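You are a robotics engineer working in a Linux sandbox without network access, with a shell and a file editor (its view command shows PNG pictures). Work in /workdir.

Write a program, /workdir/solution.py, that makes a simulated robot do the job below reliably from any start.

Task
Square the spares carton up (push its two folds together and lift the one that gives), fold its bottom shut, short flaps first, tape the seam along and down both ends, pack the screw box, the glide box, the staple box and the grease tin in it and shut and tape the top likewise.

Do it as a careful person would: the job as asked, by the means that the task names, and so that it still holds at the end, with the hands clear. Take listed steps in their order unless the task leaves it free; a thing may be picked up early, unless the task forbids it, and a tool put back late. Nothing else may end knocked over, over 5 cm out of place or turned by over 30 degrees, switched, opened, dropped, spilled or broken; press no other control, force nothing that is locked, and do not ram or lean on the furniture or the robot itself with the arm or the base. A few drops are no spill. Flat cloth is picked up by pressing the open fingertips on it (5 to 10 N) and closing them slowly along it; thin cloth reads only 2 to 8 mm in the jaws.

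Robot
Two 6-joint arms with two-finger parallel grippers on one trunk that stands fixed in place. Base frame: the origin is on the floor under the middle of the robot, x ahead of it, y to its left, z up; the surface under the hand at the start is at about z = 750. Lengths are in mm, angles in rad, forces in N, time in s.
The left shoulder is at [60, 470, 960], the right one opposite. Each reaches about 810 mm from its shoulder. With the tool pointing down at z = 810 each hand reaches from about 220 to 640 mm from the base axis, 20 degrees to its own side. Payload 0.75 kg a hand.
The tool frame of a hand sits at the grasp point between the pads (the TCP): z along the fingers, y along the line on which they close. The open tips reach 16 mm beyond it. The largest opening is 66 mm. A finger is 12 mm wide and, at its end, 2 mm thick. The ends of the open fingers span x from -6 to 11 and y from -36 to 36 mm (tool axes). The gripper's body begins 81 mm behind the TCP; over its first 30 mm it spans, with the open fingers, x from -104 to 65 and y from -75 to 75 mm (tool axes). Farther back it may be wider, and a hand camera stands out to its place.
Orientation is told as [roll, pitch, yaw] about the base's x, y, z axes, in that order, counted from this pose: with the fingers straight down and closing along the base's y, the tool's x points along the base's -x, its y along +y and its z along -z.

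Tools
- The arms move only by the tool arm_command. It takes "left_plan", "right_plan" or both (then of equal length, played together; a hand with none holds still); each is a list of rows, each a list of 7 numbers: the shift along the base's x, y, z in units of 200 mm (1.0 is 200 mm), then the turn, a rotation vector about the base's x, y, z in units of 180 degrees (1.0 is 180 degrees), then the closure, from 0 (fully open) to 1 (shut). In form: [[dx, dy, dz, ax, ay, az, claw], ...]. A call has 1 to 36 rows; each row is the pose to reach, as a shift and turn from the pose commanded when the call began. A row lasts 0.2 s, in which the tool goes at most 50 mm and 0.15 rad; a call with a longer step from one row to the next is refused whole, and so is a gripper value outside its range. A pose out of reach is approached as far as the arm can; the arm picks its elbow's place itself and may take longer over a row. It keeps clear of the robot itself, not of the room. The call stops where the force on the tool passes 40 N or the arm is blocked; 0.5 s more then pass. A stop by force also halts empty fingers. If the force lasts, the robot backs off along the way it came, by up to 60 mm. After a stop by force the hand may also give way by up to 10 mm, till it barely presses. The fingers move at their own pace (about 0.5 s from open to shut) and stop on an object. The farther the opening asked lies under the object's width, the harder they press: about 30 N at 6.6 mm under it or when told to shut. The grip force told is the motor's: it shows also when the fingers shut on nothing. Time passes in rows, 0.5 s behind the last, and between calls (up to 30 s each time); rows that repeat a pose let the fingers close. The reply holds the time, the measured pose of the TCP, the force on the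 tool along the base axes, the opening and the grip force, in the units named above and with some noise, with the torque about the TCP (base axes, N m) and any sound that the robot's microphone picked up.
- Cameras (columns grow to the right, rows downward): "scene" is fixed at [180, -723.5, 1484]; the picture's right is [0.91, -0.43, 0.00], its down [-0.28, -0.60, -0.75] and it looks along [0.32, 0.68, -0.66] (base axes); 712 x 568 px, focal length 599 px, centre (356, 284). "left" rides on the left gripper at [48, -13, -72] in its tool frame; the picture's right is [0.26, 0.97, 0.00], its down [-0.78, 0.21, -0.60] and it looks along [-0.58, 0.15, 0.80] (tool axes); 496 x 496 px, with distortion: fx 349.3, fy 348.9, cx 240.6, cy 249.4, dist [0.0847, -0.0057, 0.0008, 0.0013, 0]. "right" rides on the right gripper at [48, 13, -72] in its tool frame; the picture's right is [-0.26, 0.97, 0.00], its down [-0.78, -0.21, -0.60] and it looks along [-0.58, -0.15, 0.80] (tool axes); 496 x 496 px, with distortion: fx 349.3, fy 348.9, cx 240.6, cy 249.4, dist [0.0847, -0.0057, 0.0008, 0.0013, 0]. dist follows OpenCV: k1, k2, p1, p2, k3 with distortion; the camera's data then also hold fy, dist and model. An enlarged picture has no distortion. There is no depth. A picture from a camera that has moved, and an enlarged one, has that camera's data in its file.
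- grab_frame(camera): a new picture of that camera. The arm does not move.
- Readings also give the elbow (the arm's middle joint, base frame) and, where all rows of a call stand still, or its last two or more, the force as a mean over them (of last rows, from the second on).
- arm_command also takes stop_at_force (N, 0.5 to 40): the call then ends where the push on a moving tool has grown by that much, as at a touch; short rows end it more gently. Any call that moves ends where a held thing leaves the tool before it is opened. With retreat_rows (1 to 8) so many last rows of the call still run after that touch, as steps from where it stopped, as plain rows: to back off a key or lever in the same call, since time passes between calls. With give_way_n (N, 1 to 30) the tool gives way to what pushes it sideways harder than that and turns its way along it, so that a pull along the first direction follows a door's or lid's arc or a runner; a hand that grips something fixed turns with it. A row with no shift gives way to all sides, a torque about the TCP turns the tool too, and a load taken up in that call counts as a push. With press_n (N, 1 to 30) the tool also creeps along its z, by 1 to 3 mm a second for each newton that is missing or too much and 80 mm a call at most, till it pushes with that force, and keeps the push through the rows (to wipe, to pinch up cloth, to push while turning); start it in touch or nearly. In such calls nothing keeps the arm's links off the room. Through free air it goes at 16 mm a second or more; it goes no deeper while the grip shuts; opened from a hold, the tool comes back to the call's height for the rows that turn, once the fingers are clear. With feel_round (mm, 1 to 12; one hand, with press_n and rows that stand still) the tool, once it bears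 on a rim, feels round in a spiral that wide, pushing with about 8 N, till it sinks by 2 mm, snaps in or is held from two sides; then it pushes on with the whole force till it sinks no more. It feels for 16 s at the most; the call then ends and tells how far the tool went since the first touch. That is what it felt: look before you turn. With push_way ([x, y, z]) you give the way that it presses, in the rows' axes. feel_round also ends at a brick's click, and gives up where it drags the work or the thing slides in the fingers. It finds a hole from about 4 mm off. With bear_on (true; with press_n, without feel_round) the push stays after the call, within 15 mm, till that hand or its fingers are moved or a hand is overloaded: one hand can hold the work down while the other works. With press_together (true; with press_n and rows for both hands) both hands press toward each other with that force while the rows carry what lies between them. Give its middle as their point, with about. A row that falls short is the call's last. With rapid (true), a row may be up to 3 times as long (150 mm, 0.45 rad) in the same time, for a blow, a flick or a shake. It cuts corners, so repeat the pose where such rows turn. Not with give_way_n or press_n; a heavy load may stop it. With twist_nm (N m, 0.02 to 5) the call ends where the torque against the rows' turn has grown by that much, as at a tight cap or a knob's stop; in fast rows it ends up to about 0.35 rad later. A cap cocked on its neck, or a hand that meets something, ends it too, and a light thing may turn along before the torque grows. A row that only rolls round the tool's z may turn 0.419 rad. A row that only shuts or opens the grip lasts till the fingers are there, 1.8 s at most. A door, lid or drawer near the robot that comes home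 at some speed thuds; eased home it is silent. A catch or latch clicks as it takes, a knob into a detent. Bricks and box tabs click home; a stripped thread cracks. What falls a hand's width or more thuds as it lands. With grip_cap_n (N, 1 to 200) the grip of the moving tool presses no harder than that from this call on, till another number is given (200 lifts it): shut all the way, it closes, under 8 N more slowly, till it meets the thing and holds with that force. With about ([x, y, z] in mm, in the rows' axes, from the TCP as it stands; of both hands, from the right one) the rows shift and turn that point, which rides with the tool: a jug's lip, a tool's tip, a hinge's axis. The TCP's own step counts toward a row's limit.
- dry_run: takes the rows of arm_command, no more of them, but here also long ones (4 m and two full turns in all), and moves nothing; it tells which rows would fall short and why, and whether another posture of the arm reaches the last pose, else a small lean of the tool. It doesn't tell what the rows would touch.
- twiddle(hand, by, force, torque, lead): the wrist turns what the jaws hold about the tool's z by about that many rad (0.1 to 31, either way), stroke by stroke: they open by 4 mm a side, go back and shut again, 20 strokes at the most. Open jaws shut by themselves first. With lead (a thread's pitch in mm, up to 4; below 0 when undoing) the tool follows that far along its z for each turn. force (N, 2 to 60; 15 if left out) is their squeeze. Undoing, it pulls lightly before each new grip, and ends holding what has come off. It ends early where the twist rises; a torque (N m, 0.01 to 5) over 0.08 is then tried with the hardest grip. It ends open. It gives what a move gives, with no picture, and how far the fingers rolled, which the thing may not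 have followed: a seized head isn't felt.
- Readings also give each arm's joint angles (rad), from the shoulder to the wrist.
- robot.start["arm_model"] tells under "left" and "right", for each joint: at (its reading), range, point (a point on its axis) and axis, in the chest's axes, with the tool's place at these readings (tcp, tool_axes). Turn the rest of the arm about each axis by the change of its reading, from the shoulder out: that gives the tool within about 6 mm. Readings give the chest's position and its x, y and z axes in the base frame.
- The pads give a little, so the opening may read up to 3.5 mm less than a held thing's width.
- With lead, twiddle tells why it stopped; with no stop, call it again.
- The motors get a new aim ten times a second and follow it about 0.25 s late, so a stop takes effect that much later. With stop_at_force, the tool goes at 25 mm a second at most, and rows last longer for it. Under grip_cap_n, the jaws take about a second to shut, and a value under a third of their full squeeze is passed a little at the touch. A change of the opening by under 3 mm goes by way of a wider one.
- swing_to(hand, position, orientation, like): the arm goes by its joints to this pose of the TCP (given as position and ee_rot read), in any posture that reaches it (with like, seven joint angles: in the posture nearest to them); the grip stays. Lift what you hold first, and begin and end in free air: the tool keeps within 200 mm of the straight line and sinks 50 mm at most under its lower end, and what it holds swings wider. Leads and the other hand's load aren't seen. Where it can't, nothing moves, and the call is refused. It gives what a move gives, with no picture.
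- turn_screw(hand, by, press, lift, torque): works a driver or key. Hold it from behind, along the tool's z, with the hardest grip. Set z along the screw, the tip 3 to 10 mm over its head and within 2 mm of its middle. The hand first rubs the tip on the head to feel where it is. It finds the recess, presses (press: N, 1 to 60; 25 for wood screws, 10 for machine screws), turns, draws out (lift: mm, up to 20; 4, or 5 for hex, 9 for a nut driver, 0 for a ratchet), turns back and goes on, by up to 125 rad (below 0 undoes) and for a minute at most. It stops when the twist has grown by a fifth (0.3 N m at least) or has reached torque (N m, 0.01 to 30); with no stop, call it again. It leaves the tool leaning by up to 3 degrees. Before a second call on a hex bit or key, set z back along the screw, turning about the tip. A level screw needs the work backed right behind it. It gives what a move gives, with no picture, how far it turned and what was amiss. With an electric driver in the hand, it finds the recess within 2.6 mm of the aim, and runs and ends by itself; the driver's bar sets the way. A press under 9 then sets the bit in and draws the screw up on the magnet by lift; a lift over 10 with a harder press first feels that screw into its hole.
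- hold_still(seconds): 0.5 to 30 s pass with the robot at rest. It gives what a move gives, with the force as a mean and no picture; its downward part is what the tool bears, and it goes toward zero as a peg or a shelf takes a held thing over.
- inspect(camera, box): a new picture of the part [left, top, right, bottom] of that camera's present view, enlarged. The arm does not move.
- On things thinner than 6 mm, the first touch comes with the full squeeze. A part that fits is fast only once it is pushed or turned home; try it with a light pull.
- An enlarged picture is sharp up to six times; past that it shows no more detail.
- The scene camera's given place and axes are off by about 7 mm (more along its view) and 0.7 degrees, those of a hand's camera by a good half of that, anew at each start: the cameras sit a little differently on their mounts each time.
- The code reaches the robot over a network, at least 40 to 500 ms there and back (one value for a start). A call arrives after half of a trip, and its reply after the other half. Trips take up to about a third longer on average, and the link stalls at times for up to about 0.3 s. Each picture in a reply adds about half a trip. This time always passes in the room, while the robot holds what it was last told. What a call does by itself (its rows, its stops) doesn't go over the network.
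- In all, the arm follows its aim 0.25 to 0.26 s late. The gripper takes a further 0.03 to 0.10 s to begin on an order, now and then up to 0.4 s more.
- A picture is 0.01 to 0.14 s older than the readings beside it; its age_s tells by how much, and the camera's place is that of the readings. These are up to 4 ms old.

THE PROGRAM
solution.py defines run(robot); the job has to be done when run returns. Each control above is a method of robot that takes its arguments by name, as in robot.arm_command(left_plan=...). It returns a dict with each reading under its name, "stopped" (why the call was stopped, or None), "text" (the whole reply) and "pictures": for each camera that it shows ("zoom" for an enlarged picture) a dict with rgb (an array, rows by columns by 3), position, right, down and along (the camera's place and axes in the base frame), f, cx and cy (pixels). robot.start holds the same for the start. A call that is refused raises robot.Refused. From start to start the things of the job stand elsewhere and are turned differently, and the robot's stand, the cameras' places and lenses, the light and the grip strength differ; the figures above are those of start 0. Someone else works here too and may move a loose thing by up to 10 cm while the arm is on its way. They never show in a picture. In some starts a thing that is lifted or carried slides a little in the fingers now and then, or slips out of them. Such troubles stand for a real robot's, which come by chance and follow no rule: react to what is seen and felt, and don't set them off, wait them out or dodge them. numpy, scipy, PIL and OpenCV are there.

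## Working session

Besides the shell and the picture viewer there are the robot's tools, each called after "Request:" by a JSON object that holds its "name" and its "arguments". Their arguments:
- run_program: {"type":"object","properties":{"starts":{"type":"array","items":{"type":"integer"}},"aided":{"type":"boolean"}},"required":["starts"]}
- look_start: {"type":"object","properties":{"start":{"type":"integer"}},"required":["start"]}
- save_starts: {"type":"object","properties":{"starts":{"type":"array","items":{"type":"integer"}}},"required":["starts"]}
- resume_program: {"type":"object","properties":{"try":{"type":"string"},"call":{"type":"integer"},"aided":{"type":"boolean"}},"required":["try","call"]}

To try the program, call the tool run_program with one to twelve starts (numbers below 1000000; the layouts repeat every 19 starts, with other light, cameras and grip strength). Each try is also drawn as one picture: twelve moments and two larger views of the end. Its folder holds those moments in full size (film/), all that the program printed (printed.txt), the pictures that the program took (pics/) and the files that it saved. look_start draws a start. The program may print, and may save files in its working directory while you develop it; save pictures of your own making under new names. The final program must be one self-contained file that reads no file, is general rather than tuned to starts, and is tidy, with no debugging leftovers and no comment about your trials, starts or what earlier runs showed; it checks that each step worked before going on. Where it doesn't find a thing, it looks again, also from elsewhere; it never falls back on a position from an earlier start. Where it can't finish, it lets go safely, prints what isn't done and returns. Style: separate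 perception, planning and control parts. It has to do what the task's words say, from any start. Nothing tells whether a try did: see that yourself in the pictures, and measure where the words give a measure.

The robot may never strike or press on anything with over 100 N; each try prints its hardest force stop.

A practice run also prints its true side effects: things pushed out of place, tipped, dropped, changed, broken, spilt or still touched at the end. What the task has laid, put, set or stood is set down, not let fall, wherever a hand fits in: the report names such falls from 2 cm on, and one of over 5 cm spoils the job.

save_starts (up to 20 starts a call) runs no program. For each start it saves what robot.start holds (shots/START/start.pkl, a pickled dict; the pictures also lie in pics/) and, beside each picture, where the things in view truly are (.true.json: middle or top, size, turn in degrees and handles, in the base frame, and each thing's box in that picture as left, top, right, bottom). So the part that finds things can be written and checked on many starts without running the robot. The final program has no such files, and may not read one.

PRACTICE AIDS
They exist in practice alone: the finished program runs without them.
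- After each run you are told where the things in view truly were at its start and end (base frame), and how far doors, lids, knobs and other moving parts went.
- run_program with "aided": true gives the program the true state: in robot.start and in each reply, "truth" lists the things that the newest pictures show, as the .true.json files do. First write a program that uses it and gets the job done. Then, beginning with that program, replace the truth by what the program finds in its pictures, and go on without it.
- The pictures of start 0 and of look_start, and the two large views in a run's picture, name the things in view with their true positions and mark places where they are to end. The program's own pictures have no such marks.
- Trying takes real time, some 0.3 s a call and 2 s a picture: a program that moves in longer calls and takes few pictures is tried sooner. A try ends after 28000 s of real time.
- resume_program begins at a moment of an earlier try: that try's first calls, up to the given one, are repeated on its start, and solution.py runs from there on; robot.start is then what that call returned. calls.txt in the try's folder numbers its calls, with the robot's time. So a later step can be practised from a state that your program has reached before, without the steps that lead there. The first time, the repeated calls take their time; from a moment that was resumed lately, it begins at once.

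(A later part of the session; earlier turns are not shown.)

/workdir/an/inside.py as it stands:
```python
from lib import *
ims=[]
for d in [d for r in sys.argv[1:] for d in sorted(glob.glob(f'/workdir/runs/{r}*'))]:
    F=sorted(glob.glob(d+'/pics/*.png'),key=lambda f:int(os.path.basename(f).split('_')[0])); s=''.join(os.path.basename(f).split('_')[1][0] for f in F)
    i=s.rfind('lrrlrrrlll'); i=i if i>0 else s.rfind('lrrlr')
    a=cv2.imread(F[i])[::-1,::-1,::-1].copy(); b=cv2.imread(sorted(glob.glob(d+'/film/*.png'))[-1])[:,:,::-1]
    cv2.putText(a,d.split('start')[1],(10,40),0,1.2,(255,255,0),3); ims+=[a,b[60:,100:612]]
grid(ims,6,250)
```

```bash
cd /workdir && cat src/c_things.py && cat src/e_ways.py
```

```text
# ======================================================================================
# Perception: the shapes of the things, as convex parts of one colour each
# ======================================================================================

LENGTH, WIDTH, CARD = 220.0, 150.0, 3.5
ITEMS = {'glide box': ('green', (70, 52, 55)), 'screw box': ('blue', (75, 50, 35)),
         'staple box': ('yellow', (80, 45, 28)), 'grease tin': ('red', (52, 52, 40))}


def block(size, middle=(0, 0, 0)):
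    return np.array([(x, y, z) for x in (-0.5, 0.5) for y in (-0.5, 0.5) for z in (-0.5, 0.5)]) * size + middle


def drum(radius, height, middle=(0, 0, 0)):
    return np.array([(radius * cos(a), radius * sin(a), z) for a in range(0, 360, 15) for z in (-height / 2, height / 2)]) + middle


class Shape:
    """A thing's state holds x, y, the height of what it rests on, its yaw, and what else may change about it.

    Spread tells how far each of these may be from what was guessed, and turns how it may stand if it has been moved.
    Match is the share of its outline that was seen; it counts as found from the first mark on, and surely so from the second."""

    spread, turns, marks = vec(30, 30, 1.5, 15), range(-40, 41, 10), (0.55, 0.75)
    match = doubt = 0.0

    def __init__(self, *state):
        self.state = vec(*state)

    def like(self, state):
        other = copy.copy(self)
        other.state = np.array(state, float)
        return other

    def moved(self, pose):
        return self.like([*pose.p[:2], self.state[2], pose.yaw, *self.state[4:]])

    def variants(self):
        """What else it may look like in its place."""
        return []

    @property
    def pose(self):
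        return level(*self.state[:2], self.state[2] + self.size[2] / 2, self.state[3])


class Item(Shape):
    marks = (0.42, 0.6)

    def __init__(self, name, x, y, floor, yaw=0):
        super().__init__(x, y, floor, yaw)
        self.name, self.round = name, name == 'grease tin'
        self.colour, self.size = ITEMS[name][0], vec(*ITEMS[name][1])
        self.turns = [0] if self.round else range(-90, 90, 15)

    def lowered_to(self, floor):
        return Item(self.name, *self.state[:2], floor, self.state[3])

    def turned_toward(self, yaw):
        """The same item, told by that one of its like sides which lies nearest to this yaw."""
        return Item(self.name, *self.state[:3], yaw + (0 if self.round else wrap(self.state[3] - yaw, 180)))

    def variants(self):
        """The edge of a label may have been taken for its own."""
        return [self.moved(self.pose + self.pose.R @ (way * shift)) for shift in (13 * X, 9 * Y) for way in (-1, 1)]

    def parts(self):
        return [(self.colour, self.pose @ (drum(self.size[0] / 2, self.size[2]) if self.round else block(self.size)))]


class Carton(Shape):
    """The carton, with x along its seam toward the right hand. Where it lies, its upper flaps are those near the robot.

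    Its state goes on with the angle between its walls, and those by which the left, right, far and near upper flaps
    are folded in. The lower flaps are all open or all shut."""

    name, colour = 'carton', 'card'

    def __init__(self, x, y, yaw, lying, lower_shut, corner=90, flaps=(0, 0, 0, 0)):
        super().__init__(x, y, TABLE, yaw, corner, *flaps)
        self.lying, self.lower_shut = lying, lower_shut

    @property
    def corner(self):
        return self.state[4]

    @property
    def flaps(self):
        return self.state[5:]

    @property
    def spread(self):
        flat = self.corner < 10
        return vec(30, 30, 0.3 if flat else 1, 15, 1 if flat or self.lower_shut else 6, *[0.3 if flat else 1 if flap > 80 else 8 for flap in self.flaps])

    @property
    def size(self):
        return vec(LENGTH + 2 * CARD, WIDTH + 2 * CARD, WIDTH * sin(self.corner) + 2 * CARD if self.lying else 99.5 if self.lower_shut else 250)

    @property
    def top(self):
        return max(part[:, 2].max() for _, part in self.parts())

    def with_flaps(self, *flaps):
        return self.like([*self.state[:5], *flaps])

    def variants(self):
        far, near = self.flaps[2:]
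        pairs = [] if self.lying else [pair for angle in (-18, 3, 25, 47) for pair in ((angle, near), (far, angle))]
        return [self.with_flaps(*self.flaps[:2], *pair) for pair in pairs]

    def opened(self, corner):
        """The lying carton with its walls at this angle, and the lowest one where it is."""
        middle = self.pose @ vec(WIDTH / 2 * (cos(corner) - cos(self.corner)), 0, 0)
        return Carton(*middle[:2], self.state[3], True, False, corner)

    def rolled(self):
        """The carton after its near side has been rolled to the top."""
        if self.lying:
            return Carton(*self.state[[0, 1, 3]], False, self.lower_shut, self.corner)
        return Carton(*self.state[[0, 1, 3]], True, self.flaps.min() > 70)

    def parts(self):
        pose, side = self.pose @ Pose(R=turn(X, 90 * self.lying)), vec(cos(self.corner), sin(self.corner), 0)
        walls = [(-LENGTH / 2 * X, side), (LENGTH / 2 * X, -side), (WIDTH / 2 * side, X), (-WIDTH / 2 * side, -X)]
        parts = []
        for (middle, along), flap, (width, hinge, length) in zip(walls, self.flaps, [(WIDTH, 44.5, 75)] * 2 + [(LENGTH, 48, 77)] * 2):
            wall = pose @ level(*middle, bearing(along)) @ Pose((0, CARD / 2, 0))
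            parts.append(wall @ block((width, CARD, 2 * hinge)))
            for up, angle in ((1, flap), (-1, 90 * self.lower_shut)):
                parts.append(wall @ Pose((0, 0, up * hinge), turn(X, up * angle)) @ block((width - 3, CARD, length), (0, 0, up * length / 2)))
        return [('card', part) for part in parts]


class Gun(Shape):
    """The tape gun on its side; its place is that of its roll. Its own frame lies in the roller, with x toward the nose.

    Its state goes on with the angle by which it lies canted."""

    name, colour, spread = 'tape gun', 'orange', vec(30, 30, 1.5, 15, 3)
    ROLL = vec(-105.5, 60, 0)
    PARTS = [('orange', drum(54.6, 49, ROLL)), ('red', block((132, 21.3, 30), (-230.5, 33, -0.5)))]
    size = vec(110, 110, 58)

    @property
    def frame(self):
        return self.pose @ Pose(-self.ROLL)

    def variants(self):
        """A poor match may be that of the roll alone."""
        return [self.like(self.state + (0, 0, 0, angle, 0)) for angle in range(-176, 180, 8) if self.match < self.marks[1]]

    def parts(self):
        frame = self.frame.turned(self.frame.R[:, 0], self.state[4], self.pose.p)
        return [(colour, frame @ part) for colour, part in self.PARTS]


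class HeldGun(Shape):
    """The gun in a hand; its state is the shift and the turn (in degrees) by which it differs from the hold it should have."""

    spread, marks = vec(6, 1.5, 4, 3, 4, 2), (0.35, 0.6)

    def __init__(self, hand, hold):
        super().__init__(*np.zeros(6))
        self.hand, self.usual = hand, hold

    @property
    def hold(self):
        return Pose(self.usual.p + self.state[:3], spin(np.radians(self.state[3:])) @ self.usual.R)

    @property
    def frame(self):
        return self.hand @ self.hold.inv()

    def parts(self):
        return [(colour, self.frame @ part) for colour, part in Gun.PARTS]


# ======================================================================================
# Perception: fitting a shape's outline to the pictures
# ======================================================================================

class Outline:
    """Points on a shape's outline where a picture can show it, with the outward direction there."""

    def __init__(self, parts, picture, spacing=6.0):
        self.picture = picture
        covered, first, rows = np.zeros(picture.clear.shape, np.float32), 0, [np.zeros((0, 6))]
        for number, (_, corners) in enumerate(parts):
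            pixels = picture.project(corners)
            if np.abs(pixels).max() < 3e3:
                fill(covered, pixels)
                ring = cv2.convexHull(pixels.astype(np.float32), returnPoints=False)[:, 0]
                lengths = np.linalg.norm(pixels[np.roll(ring, -1)] - pixels[ring], axis=1)
                run = np.arange(spacing / 2, lengths.sum(), spacing)
                edge = np.searchsorted(np.cumsum(lengths), run)
                a, b, share = ring[edge], np.roll(ring, -1)[edge], 1 - (np.cumsum(lengths)[edge] - run) / lengths[edge]
                depths = (corners - picture.eye.p) @ picture.eye.R[:, 2]
                share = share * depths[a] / (share * depths[a] + (1 - share) * depths[b])
                rows.append(np.c_[a + first, b + first, share, unit(pixels[b] - pixels[a])[:, ::-1] * (1, -1), np.full(len(a), number)])
            first += len(corners)
        self.rows = np.concatenate(rows)
        pixels = picture.project(self.points(parts))
        self.rows = self.rows[(sample(covered, pixels + 2.5 * self.outward) < 0.3) & (sample(picture.clear, pixels) > 0.5)]
        self.colours = np.array([colour for colour, _ in parts])[self.rows[:, 5].astype(int)]

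    @property
    def outward(self):
        return self.rows[:, 3:5]

    def points(self, parts):
        corners = np.concatenate([part for _, part in parts])
        a, b = corners[self.rows[:, 0].astype(int)], corners[self.rows[:, 1].astype(int)]
        return a + (b - a) * self.rows[:, 2:3]

    def across(self, parts):
        """Where the points lie along their outward directions."""
        return np.sum(self.picture.project(self.points(parts), nearest=10) * self.outward, 1)

    def paint(self, pixels, kind=0):
        values = np.zeros(pixels.shape[:-1], np.float32)
        for colour in set(self.colours):
            values[self.colours == colour] = sample(self.picture.paint(colour)[kind], pixels[self.colours == colour])
        return values

    def edges(self, parts, reach):
        """How far outside each point its colour ends, in pixels, and how plainly."""
        steps, rows = np.arange(-reach - 4, reach + 5), np.arange(len(self.rows))
        pixels = self.picture.project(self.points(parts))[:, None] + steps[:, None] * self.outward[:, None]
        sure, amount, clear = self.paint(pixels), self.paint(pixels, 1), sample(self.picture.clear, pixels)
        drop = (np.maximum(sure[:, 1:-7], sure[:, 2:-6]) + sure[:, 3:-5]) / 2 - (sure[:, 6:-2] + sure[:, 7:-1] + sure[:, 8:]) / 3
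        drop *= clear[:, 7:-1] * clear[:, 2:-6]
        best = np.argmax(drop - 0.3 * np.abs(steps[4:-4]) / reach, axis=1)
        near = best[:, None] + np.arange(1, 7)
        fall = np.maximum(amount[rows[:, None], near] - amount[rows[:, None], near + 1], 0) ** 2 + 1e-6
        return np.sum(fall * (steps[near] + 0.5), 1) / fall.sum(1), np.clip(2 * drop[rows, best] - 0.4, 0, 1)


def refine(guess, pictures, reaches=(14, 10, 6, 4, 3, 3)):
    """The shape whose outline lies on the edges in the pictures."""
    shape, spread = guess, guess.spread
    unity = np.eye(len(spread))
    for reach in reaches:
        parts = shape.parts()
        outlines = [outline for outline in (Outline(parts, picture) for picture in pictures) if len(outline.rows) > 3]
        if not outlines:
            return guess
        gaps, plain = np.concatenate([outline.edges(parts, reach) for outline in outlines], axis=1)
        places = [np.concatenate([outline.across(moved) for outline in outlines])
                  for moved in [parts] + [shape.like(shape.state + 0.01 * spread * e).parts() for e in unity]]
        slope = (np.column_stack(places[1:]) - places[0][:, None]) / 0.01
        step, sureness = robust_step(slope, gaps, plain, 0.7 * reach, unity, (shape.state - guess.state) / spread)
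        shape = shape.like(shape.state + step * spread)
    shape.match = np.sum(plain * (np.abs(gaps - slope @ step) < 2.2)) / (len(plain) + 3)
    shape.doubt = np.linalg.norm((np.sqrt(np.diag(np.linalg.inv(sureness))) * spread)[:2])
    return shape


def search(guess, pictures, turns, reach=36):
    """The shape, shifted and turned, that has most of its colour inside its outline and least outside."""
    shifts = np.array([(x, y, 0) for x in range(-reach, reach + 1, 6) for y in range(-reach, reach + 1, 6)])
    best = (-np.inf, guess)
    for yaw in turns:
        shape = guess.like(guess.state + yaw * np.eye(len(guess.state))[3])
        parts, total, count = shape.parts(), 0, 10
        for outline in (Outline(parts, picture, 12.0) for picture in pictures):
            pixels = outline.picture.project(outline.points(parts)[:, None] + shifts)
            inner, outer = (outline.paint(pixels + k * outline.outward[:, None]) for k in (-3.0, 5.0))
            clear = sample(outline.picture.clear, pixels)
            total, count = total + np.sum(clear * (inner - outer), 0), count + clear.sum(0)
        score = total / count - 2e-4 * np.linalg.norm(shifts, axis=1)
        if score.max() > best[0]:
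            best = (score.max(), shape.moved(shape.pose + shifts[score.argmax()]))
    return best[1]


def best_of(fits, pictures, margin=0.0):
    """The best of these fits, or a clearly better variant of it, provided that it counts as found."""
    for _ in range(2 if fits else 0):
        best = max(fits, key=lambda fit: fit.match)
        fits += [fit for fit in (refine(variant, pictures) for variant in best.variants()) if fit.match > best.match + 0.07]
    found = [fit for fit in fits if fit.match > fit.marks[0] + margin and fit.doubt < 4]
    return max(found, key=lambda fit: fit.match, default=None)


def recognise(guesses, pictures):
    """The guess that the pictures bear out best: near its place, or else as far off as it may have been moved, or changed."""
    fits = [refine(search(guess, pictures, (0,) if len(guess.turns) == 1 else (0, -6, 6)), pictures) for guess in guesses]
    if max(fit.match for fit in fits) < guesses[0].marks[1]:
        fits += [refine(search(guess, pictures, guess.turns, 120), pictures) for guess in guesses]
    return best_of(fits, pictures)


def discover(shape, pictures):
    """The shape at the best of the places, within reach, round which the pictures show most of its colour."""
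    grid = np.stack([*np.meshgrid(np.arange(180, 640, 5.0), np.arange(-750, 650, 5.0)), np.full((280, 92), shape.pose.p[2] + shape.size[2] / 2)], -1)
    total, seen = np.zeros(grid.shape[:2], np.float32), 0.3
    for picture in pictures:
        pixels = picture.project(grid)
        total, seen = total + sample(picture.paint(shape.colour)[0] * picture.clear, pixels), seen + sample(picture.clear, pixels)
    share = cv2.GaussianBlur(total / seen, (0, 0), shape.size[0] / 15)
    peaks = (share == cv2.dilate(share, np.ones((9, 9), np.uint8))) & (share > 0.08)
    places = grid[peaks][np.argsort(-share[peaks])][:10]
    guesses = [shape.moved(level(*place, shape.state[3])) for place in places]
    return best_of([refine(search(guess, pictures, shape.turns), pictures) for guess in guesses], pictures, 0.09)


def short_flap_angle(carton, side, pictures):
    """The angle at which the pictures show the free edge of this short flap most plainly."""
    angles, plain = np.arange(-10, 125, 2), 0
    edges = [[(END[side] * (LENGTH / 2 - 75 * sin(angle)), w, 46 + 75 * cos(angle)) for w in range(-60, 71, 5)] for angle in angles]
    for picture in pictures:
        grey = cv2.GaussianBlur(np.log(picture.rgb.mean(2, dtype=np.float32) + 10), (0, 0), 2)
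        slope = np.hypot(*np.gradient(grey)) * picture.clear
        plain = plain + np.sqrt(sample(slope, picture.project(carton.pose @ edges))).mean(1) / len(pictures)
    return angles[plain.argmax()] if plain.max() > 0.14 else 0


def tape_cover(carton, pictures):
    """How much of the seam, on both its sides, and of the upper part of each end wall is less blue than the card beside it."""
    faces = [(Z, [(a, 0, 51.5) for a in range(-100, 101, 10)])]
    faces += [(end * X, [(end * (LENGTH / 2 + CARD), 0, z) for z in range(12, 41, 4)]) for end in (-1, 1)]
    cover = np.zeros(len(faces))
    for picture in pictures:
        rgb = cv2.GaussianBlur(picture.rgb.astype(np.float32), (0, 0), 1)
        blueness = np.where(picture.clear > 0, rgb[:, :, 2] / (rgb[:, :, 0] + 1), 0)
        for i, (outward, line) in enumerate(faces):
            if unit(carton.pose.inv() @ picture.eye.p - np.mean(line, 0)) @ outward > 0.12:
                tape, card = (sample(blueness, picture.project(carton.pose @ (line + w * np.array([[Y], [-Y]])))) for w in (7, 52))
                cover[i] = max(cover[i], np.mean((0 < tape) & (tape < 0.87 * card.mean(0))))
    return cover


# ======================================================================================
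# Planning: ways through free air, and places to look from
# ======================================================================================

HAND_POINTS = np.array([(x, y, z) for x in (-33, 0, 38) for y in np.linspace(-75, 75, 9) for z in (-78, -103)]
                       + [(65, y, z) for y in (-25, 0, 25) for z in (-72, -95)]
                       + [(-108, y, z) for y in (-25, 25) for z in (-100, -143)]
                       + [(x, y, z) for x in (-35, 35) for y in (-35, 35) for z in (-140, -200, -240)], float)
FINGER_POINTS = np.array([(x, y, z) for x in (-6, 11) for y, z in ((-36, 16), (36, 16), (-42, -10), (42, -10))], float)
FINGERTIP = vec(3, 0, 16)
STAND_TOP = 832.0
STAND = SimpleNamespace(pose=level(-135, 0, STAND_TOP - 50, 0), size=vec(600, 1400, 100))
NOTHING = np.zeros((0, 3))
PARKED = (0.55, -0.35, 1.7)
SURVEY = [(0.8, -0.05, 2.1, -1.35, 0.55, -0.55), (1.0, -0.5, 2.35, -1.35, 0.55, -1.65), (0.75, 0.15, 1.2, -0.5, 1.45, -2.05),
          (0.65, 0.4, 0.85, -0.05, 1.9, 0.35), (0.25, -0.2, 2.1, 1.1, 1.1, 0.25), (0.2, 0.45, 1.15, 1.2, 1.65, 1.15),
          (-0.65, -0.25, 2.2, 1.15, 1.2, 2.25), (-0.45, 0.2, 1.45, 1.1, 1.75, 0.7)]


def clearance(pose, things, points=HAND_POINTS):
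    """How far the hand's body keeps from these things."""
    gaps = [np.abs(thing.pose.inv() @ (pose @ points)) - thing.size / 2 for thing in things]
    return min([(np.linalg.norm(np.maximum(d, 0), axis=1) + np.minimum(d.max(1), 0)).min() for d in gaps], default=99)


def lifted(pose, height, load):
    """The pose, raised till all of the hand and its load is above this height."""
    return pose + max(0, height - (pose @ np.r_[HAND_POINTS, FINGER_POINTS, load])[:, 2].min()) * Z


def way_over(side, start, end, flipped, height, load):
    """Straight up to this height, across with an even run of the joints, and straight down."""
    first, last = (within_reach(side, lifted(pose, height, load), 598) for pose in (start, end))
    a, b, way = posture(side, first, flipped), posture(side, last, flipped), []
    for q in np.linspace(a, b, 2 + int(np.max(np.abs(b - a) * (2, 2, 2, 1, 1, 1)) / 0.2))[1:-1]:
        for _ in range(3):
            q[:3] = posture(side, lifted(forward(side, q), height, load))[:3]
        way.append(forward(side, q))
    return [first, *way, last, end]


def viewpoint(side, mount, target, distance, dip, around=0):
    """The upright hand whose camera sees the target over the fingertips, from its shoulder's side or so far round it."""
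    heading = turn(Z, around) @ unit((target - SHOULDER[side]) * (1, 1, 0))
    sight = heading * cos(dip) - Z * sin(dip)
    R = aim(sight, np.cross(Z, heading)) @ aim(mount.R @ vec(0, -0.2, 1), Y).T
    return within_reach(side, Pose(target - distance * sight - R @ mount.p, R), 585)
```

```bash
cd /workdir && cat an/final.py && ./py an/final.py 093 && cp view/a.png view/final093.png && ./py an/inside.py 093 && cp view/a.png view/inside093.png
```

```text
from lib import *
from multiprocessing import Pool
S0=pickle.load(open(sorted(glob.glob('/workdir/runs/086*/start.pkl'))[0],'rb'))
def load(d):
    C=Calibration(S0); out=[]
    for f in sorted(glob.glob(d+'/pics/*.png'),key=lambda f:int(os.path.basename(f).split('_')[0])):
        n,side=os.path.basename(f)[:-4].split('_')[:2]
        if side not in SIDES or int(n)==0: continue
        p=json.load(open(f[:-3]+'json')); q=posture(side,camera_pose(p)@C.mount[side].inv())
        P=Picture({**p,'rgb':cv2.imread(f)[:,:,::-1]},side,q,66); P.call=int(n); out.append(C.place(P))
    C.fit(out[:16]); flat=discover(Carton(0,0,-90,True,False,2),out[:16])
    for _ in range(2): C.anchor(flat,out[:16]); flat=refine(flat.opened(2),out[:16])
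    for P in out: C.place(P)
    return out,Bench(flat.opened(90).pose)
def ortho(c,p,o,u,v,nu,nv):
    g=o+np.arange(nu)[None,:,None]*u+np.arange(nv)[:,None,None]*v
    px=p.project(c.pose@g).astype(np.float32); return cv2.remap(p.rgb,px[...,0],px[...,1],cv2.INTER_CUBIC)
def one(d):
    P,B=load(d); sides=''.join(p.side[0] for p in P); ims=[]; txt=[]
    for i in range(22,len(P)-1):
        if sides[i-3:i+2]=='llllr' and P[i].call-P[i-1].call>30:
            Q=P[i:i+2]; w=B.work_place(800); c=recognise([Carton(*w.p[:2],-50,False,b,90,(90,)*4) for b in (False,True)],Q)
            if c is None: txt.append('none'); continue
            im=np.hstack([ortho(c,Q[0],vec(-113.5,-80,-55),Y,Z,160,110).transpose(1,0,2)[::-1],ortho(c,Q[0],vec(-125,80,51.5),X,-Y,250,160),ortho(c,Q[1],vec(113.5,80,55),-Z,-Y,110,160)])
            im=np.ascontiguousarray(im[20:140]); im[60,::6]=0; cv2.putText(im,d.split('start')[1]+('top' if c.lower_shut else 'bot'),(115,14),0,.45,(0,0,255),1); ims.append(im); txt.append(str(np.round(tape_cover(c,Q),2)))
    return d,ims,txt
if __name__=='__main__':
    ds=[d for r in sys.argv[1:] for d in sorted(glob.glob(f'/workdir/runs/{r}*'))]
    ims=[]
    for d,i,t in Pool(4).map(one,ds): print(d[14:],t); ims+=i
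    grid(ims,2,180 if len(ims)<14 else 140)
093_start104 ['[1. 1. 1.]', '[1. 1. 1.]']
093_start105 []
093_start106 ['[1. 1. 1.]', '[1. 1. 1.]']
093_start107 ['[1. 1. 1.]', '[1. 1. 1.]']
093_start108 ['[1. 1. 1.]', '[1. 1. 1.]']
093_start109 ['[1. 1. 1.]', '[1. 1. 1.]']
093_start110 ['[1. 1. 1.]', '[1. 1. 1.]']
093_start111 ['[1. 1. 1.]', '[1. 1. 1.]']
093_start112 ['[1. 1. 1.]', '[1. 1. 1.]']
093_start113 ['[1. 1. 1.]', '[1. 1. 1.]']
093_start114 ['[1. 1. 1.]', '[1. 1. 1.]']
093_start115 ['[1. 1. 1.]', '[1. 1. 1.]']
```

View /workdir/view/final093.png

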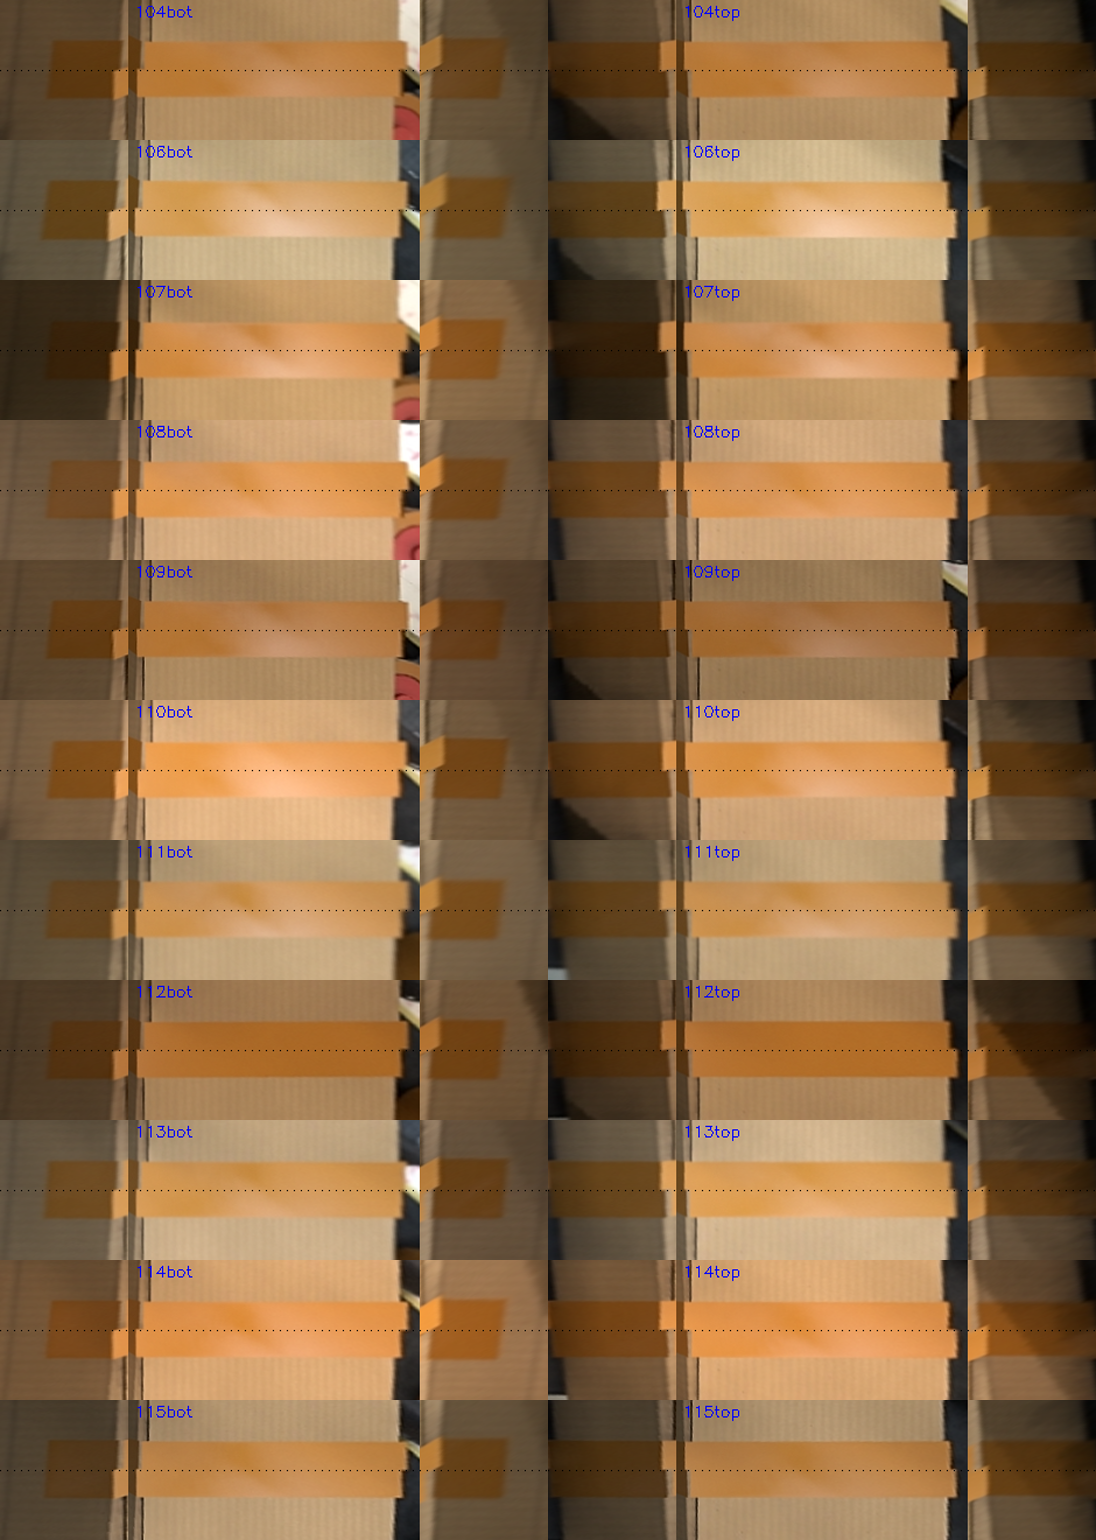

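View /workdir/view/inside093.png

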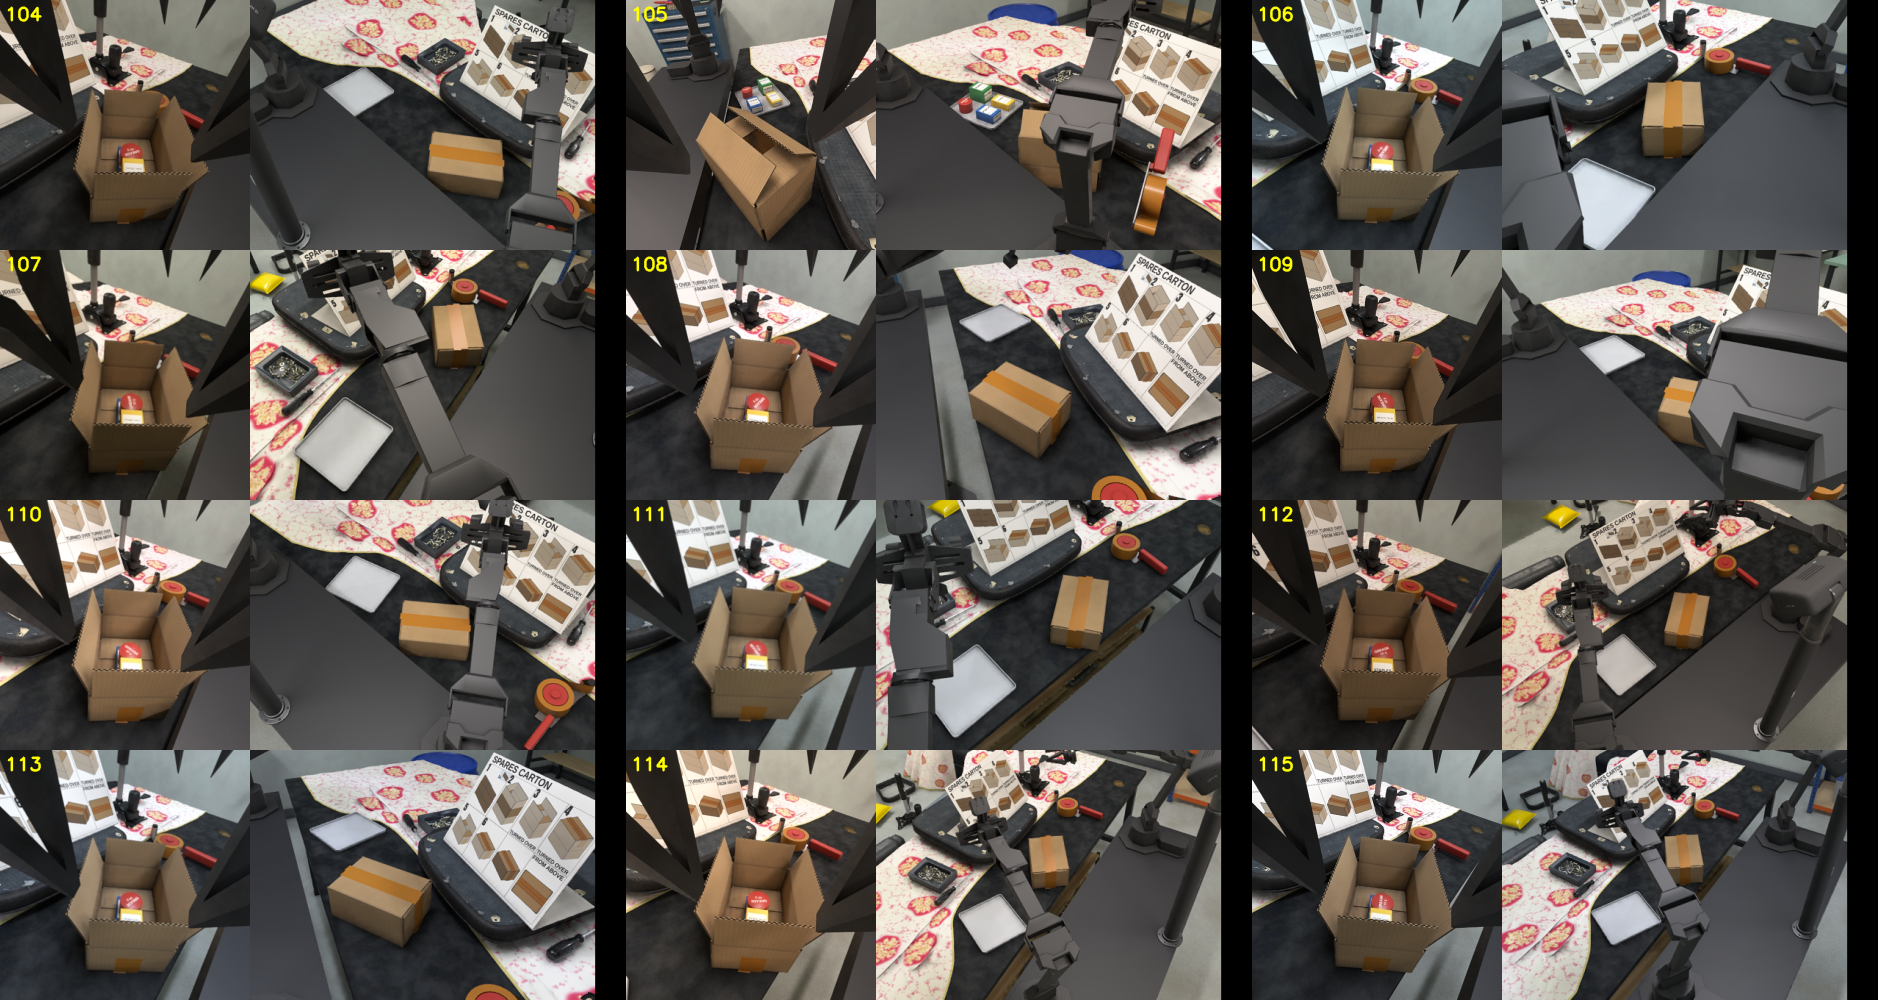

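```bash
cd /workdir && cat runs/093_start105/printed.txt && ls runs/093_start105 runs/093_start105/film && cat dev/spy.py && cat /tmp/w.py; cat res.py b.sh
```

```text
Trouble on try 1 to tape the bottom: the right hand does not hold it
Trouble in letting go: stopped in row 3 (right hand): the force on the tool passed its limit at 40 N (the readings are from after the stop); the commanded pose is now the measured one
Trouble in letting go: stopped in row 10 (right hand): the force on the tool passed its limit at 40 N (the readings are from after the stop); the commanded pose is now the measured one
Trouble in letting go: stopped in row 10 (right hand): the force on the tool passed its limit at 40 N (the readings are from after the stop); the commanded pose is now the measured one
Trouble in letting go: it found no way there; nothing moved
Trouble on try 2 to tape the bottom: it found no way there; nothing moved
Trouble in letting go: stopped in row 9 (right hand): the force on the tool passed its limit at 40 N (the readings are from after the stop); the commanded pose is now the measured one
Trouble in letting go: stopped in row 10 (right hand): the force on the tool passed its limit at 40 N (the readings are from after the stop); the commanded pose is now the measured one
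Trouble in letting go: stopped in row 9 (right hand): the force on the tool passed its limit at 40 N (the readings are from after the stop); the commanded pose is now the measured one
Trouble in letting go: stopped in row 9 (right hand): the force on the tool passed its limit at 40 N (the readings are from after the stop); the commanded pose is now the measured one
Trouble on try 3 to tape the bottom: the tape gun was not found
Trouble in letting go: stopped in row 1 (right hand): the force on the tool passed its limit at 51 N (the readings are from after the stop); the commanded pose is now the measured one
Trouble on try 4 to tape the bottom: the tape gun was not found
Trouble on try 5 to tape the bottom: the tape gun was not found
Trouble on try 6 to tape the bottom: the tape gun was not found
Not done: tape the bottom, put the tape gun back, lay it on its side, stand it upright, place it for packing, open its flaps wide, pack the screw box, pack the glide box, pack the staple box, pack the grease tin, fold the top shut, tape the top, put the tape gun back
runs/093_start105:
calls.txt
film
film.png
pics
printed.txt
solution.py

runs/093_start105/film:
00_0s.png
01_24s.png
02_94s.png
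03_122s.png
04_161s.png
05_214s.png
06_298s.png
07_373s.png
08_461s.png
09_581s.png
10_817s.png
11_946s.png
import traceback, time as _time
def _st(s):
    return '%s [%s] m=%.2f d=%.1f' % (s.name, r0(s.state), s.match, s.doubt) + (' %s%s' % ('L' if s.lying else 'S', 'c' if s.lower_shut else 'o') if isinstance(s, Carton) else '')
def _true(s):
    T = {t['name'].replace('spares carton ', ''): t for t in Ear.last.get('truth', [])} if hasattr(Ear, 'last') else {}
    T = {**TRUTH, **T}
    try:
        if isinstance(s, Carton):
            l, r = (vec(*T[n]['centre']) for n in ('left wall', 'right wall'))
            return ' | true %s yaw %.0f' % (r0((l + r) / 2), bearing(r - l)) + ' ' + ' '.join('%s%.0f' % (''.join(w[0] for w in n.split()), t['now']) for n, t in T.items() if 'now' in t and abs(t['now']) > 2.5 and ('flap' in n or n == 'left wall'))
        if isinstance(s, Item):
            t = T[s.name]; return ' | true %s yaw %.0f' % (r0(t['centre']), t['yaw'] + 90 * (t['size'][1] > t['size'][0]))
        if isinstance(s, Gun):
            g = T['red tape gun']; return ' | true %s yaw %.1f' % (r0((level(*g['centre'], g['yaw']) @ Pose((141.5, -50.5, 0)) @ Gun.ROLL)), g['yaw'])
    except KeyError: pass
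    return ''
def _wrap(owner, name, after=None, before=None):
    get, put = ((lambda: owner[name]), (lambda f: owner.__setitem__(name, f))) if isinstance(owner, dict) else ((lambda: getattr(owner, name)), (lambda f: setattr(owner, name, f)))
    f = get()
    def g(*a, **k):
        if before: before(*a, **k)
        out = f(*a, **k)
        if after: after(out, *a, **k)
        return out
    put(g)
G = globals()
def _now(): return 't=%.0f c=%d' % (Ear.A.last['t'], Ear.calls)
SNAP = True
def _snap(tag):
    if SNAP: last = Ear.last; scene(tag); Ear.last = last
_wrap(G, 'recognise', lambda out, g, p: log('    see', _st(out) + _true(out) if out else 'NOTHING ' + _st(g[0]), _now()))
_wrap(G, 'discover', lambda out, g, p: log('    disc', _st(out) + _true(out) if out else 'NOTHING ' + g.name))
_wrap(Eyes, 'confirm', lambda out, *a: log('    conf', _st(out) + _true(out), _now()))
_wrap(Eyes, 'hold_on_gun', lambda out, *a: log('    hold', r1(out.p), r1(np.degrees(rotvec((out @ GUN_HOLD.inv()).R))), _now()))
_wrap(Eyes, 'survey', lambda out, e, *a: log('    survey doubt %.1f' % e.arms.calibration.doubt, _now()))
_wrap(G, 'tape_cover', lambda out, *a: log('    cover', np.round(out, 2).tolist()))
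for _n in ('lift_fold', 'overbend', 'carry', 'slide', 'splay_long_flaps', 'fold_short_flaps', 'fold_long_flaps', 'take_gun', 'lay_strip', 'put_gun', 'set_down'):
    _wrap(G, _n, lambda out, *a, _n=_n, **k: (log('   ', _n, 'done', '' if out is None else r1(out), r1(list(a[1].floor.values())) if _n == 'lift_fold' else '', _now()), _snap(_n)))
def _attempt(self, name, work, is_done, _f=Job.attempt):
    def work2(count):
        log('==', name, count, _now())
        try: work(count)
        except self.troubles as e:
            log('   TROUBLE', repr(e)[:150], _now(), '@', ' < '.join('%s:%d' % (f.name, f.lineno) for f in traceback.extract_tb(e.__traceback__)[::-1] if f.name not in ('g', 'work2', '_take_reply', 'call'))[:150]); note(self.arms, '    '); _snap('trouble'); raise
    return _f(self, name, work2, is_done)
Job.attempt = _attempt
def run(robot):
    job = Job(Ear(robot)); Ear.A = job.arms; Ear.job = job
    try:
        if 'main' not in G and 'STEPS' in G: steps = job.steps()[:STEPS]; job.steps = lambda: list(steps)
        main(job) if 'main' in G else job.run()
    except Exception:
        log(traceback.format_exc()[-1500:])
    log('END', _now())
_wrap(G, 'short_flap_angle', lambda out, c, side, p: log('    short', side, out))
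WATCH = {}
import sys as _sys
def _watch(out, arms, *a, **k):
    f = _sys._getframe(); names = []
    while f: names.append(f.f_code.co_name); f = f.f_back
    hit = next((n for n in names if n in WATCH and n != 'parts'), None)
    if hit and 'travel' not in names:
        K = Ear.job.carton.pose; s = '      %s' % _now()
        for h in SIDES:
            s += ' | %s e=%s F=%s o=%.0f' % (r0(K.inv() @ (arms.pose(h) @ vec(3, 0, 16))), r0((arms.pose(h).p - arms.command(h).p) @ K.R), r0(force(arms, h) @ K.R), arms.opening(h))
        if WATCH[hit]:
            _snap('w_' + hit); s += ' || ' + ' '.join('%s%.0f(%s)' % (''.join(w[0] for w in n.split()), t.get('now', 0), r0(K.inv() @ vec(*t['centre']))) for n, t in TRUTH.items() if n in WATCH.get('parts', ()))
        log(s)
_wrap(Arms, 'move', _watch)
def _pack(o):
    if isinstance(o, (Shape, Pose, Bench, SimpleNamespace, Calibration)): return ('@', type(o).__name__, _pack(vars(o)))
    if isinstance(o, dict): return {k: _pack(v) for k, v in o.items()}
    if isinstance(o, (list, tuple)): return type(o)(_pack(v) for v in o)
    return o
def _unpack(o):
    if isinstance(o, tuple) and len(o) == 3 and isinstance(o[0], str) and o[0] == '@':
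        x = G[o[1]].__new__(G[o[1]]); vars(x).update(_unpack(o[2])); return x
    if isinstance(o, dict): return {k: _unpack(v) for k, v in o.items()}
    if isinstance(o, (list, tuple)): return type(o)(_unpack(v) for v in o)
    return o
def _save(job, name, *a):
    st = {'step': name, 'job': _pack({k: v for k, v in vars(job).items() if k not in ('arms', 'eyes', 'troubles', 'steps')}),
          'arms': _pack({k: v for k, v in vars(job.arms).items() if k != 'robot' and k != 'last'}), 'last': {k: v for k, v in job.arms.last.items() if k not in ('pictures', 'truth')}, 'truth': dict(TRUTH)}
    pickle.dump(st, open('state_%d.pkl' % Ear.calls, 'wb'))
_wrap(Job, 'attempt', before=_save)
def resume(job, blob, call):
    import base64, zlib
    st = pickle.loads(zlib.decompress(base64.b85decode(blob))); Ear.calls = call
    vars(job).update(_unpack(st['job'])); vars(job.arms).update(_unpack(st['arms'])); job.arms.last = st['last']; TRUTH.update(st['truth'])
    steps = job.steps(); steps = steps[[s[0] for s in steps].index(st['step']):]
    steps = steps[:G.get('STEPS', 99)]; job.steps = lambda: list(steps)
    job.arms.astray = set(getattr(job.arms, 'astray', ()))
    job.run()
Job.TRIES = 3
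def true_gun(G0):
    from scipy.optimize import least_squares
    g = TRUTH['red tape gun']
    def make(x): return Pose(G0.p + x[:3], spin(x[3:] / 100) @ G0.R)
    def res(x):
        T = make(x); yaw = math.radians(g['yaw'])
        return np.r_[T @ vec(-141.5, 50.5, 0) - g['centre'], T @ vec(-234.5, 33, 0) - g['handles'][0], math.degrees(math.acos(T.R[2, 2])) - g['tilt'],
                     57 * (T.R[1, 0] * math.cos(yaw) - T.R[0, 0] * math.sin(yaw)), x[3:] * .03]
    return make(least_squares(res, np.zeros(6)).x)
def _tlog(out, S, point, hand):
    if not G.get('TLOG'): return
    if TLOG > 1: Ear.E.grab_frame(camera='left'); Ear.E.grab_frame(camera='right')
    _snap('tape'); l, r = (vec(*TRUTH[n]['centre']) for n in ('left wall', 'right wall')); K = level(*(l + r) / 2, bearing(r - l))
    B = hand @ S.hold.inv(); T = K.inv() @ true_gun(B); top = vec(0, 0, 51.5); z = T.R[:, 2]; want = S.bearing(*point) @ S.hold.inv()
    pickle.dump((Ear.calls, point, _pack(S.box), _pack(S.hold), _pack(K), _pack(T), _pack(hand)), open('tlog.pkl', 'ab'))
    log('     want', r0(S.box.inv() @ want.p - top), 'read', r0(S.box.inv() @ B.p - top), 'TRUE', r0(T.p - top), 'lean %.0f y%.0f t%.0f' % (math.degrees(math.atan2(-T.R[0, 0], -T.R[2, 0])), math.degrees(math.asin(z[0])), math.degrees(math.asin(z[2]))),
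        'slip', r0(np.degrees(rotvec(B.R.T @ K.R @ T.R))), 'box', r0(S.box.inv() @ K.p), '%.1f' % (K.yaw - S.box.yaw), 'L', r0(force(Ear.A, 'left') @ K.R))
_wrap(Strip, 'steer', _tlog)
TLOG=0; STEPS=6; Job.TRIES=1
def _w2(out, arms, *a, **k):
    f = _sys._getframe(); names = []
    while f: names.append(f.f_code.co_name); f = f.f_back
    if 'take_gun' in names or 'let_go' in names:
        note(arms,'      g',['right']); last=Ear.last; r=Ear.E.grab_frame(camera='right'); scene('g'); Ear.last=last
        g=TRUTH.get('red tape gun',{}); log('         ',{k:g.get(k) for k in ('centre','yaw','tilt','handles')},arms.last['right_finger_force'])
_wrap(Arms,'move',_w2)
# res.py run call : writes /tmp/r.py which resumes the job at that saved state
import sys,pickle,zlib,base64,glob
d=glob.glob(f'/workdir/runs/{sys.argv[1]}*')[0]; c=int(sys.argv[2])
enc=lambda b: repr(base64.b85encode(zlib.compress(b)))
st=pickle.load(open(d+'/start.pkl','rb')); st['pictures']={k:{a:b for a,b in v.items() if a!='rgb'} for k,v in st['pictures'].items()}
open('/tmp/r.py','w').write(f"START = {enc(pickle.dumps(st))}\ndef main(job): resume(job, {enc(open(f'{d}/state_{c}.pkl','rb').read())}, {c})\n")
print(d, pickle.load(open(f'{d}/state_{c}.pkl','rb'))['step'])
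#!/bin/bash
cd /workdir; cat src/*.py dev/dbg.py "$@" > solution.py; python3 -m py_compile solution.py
```

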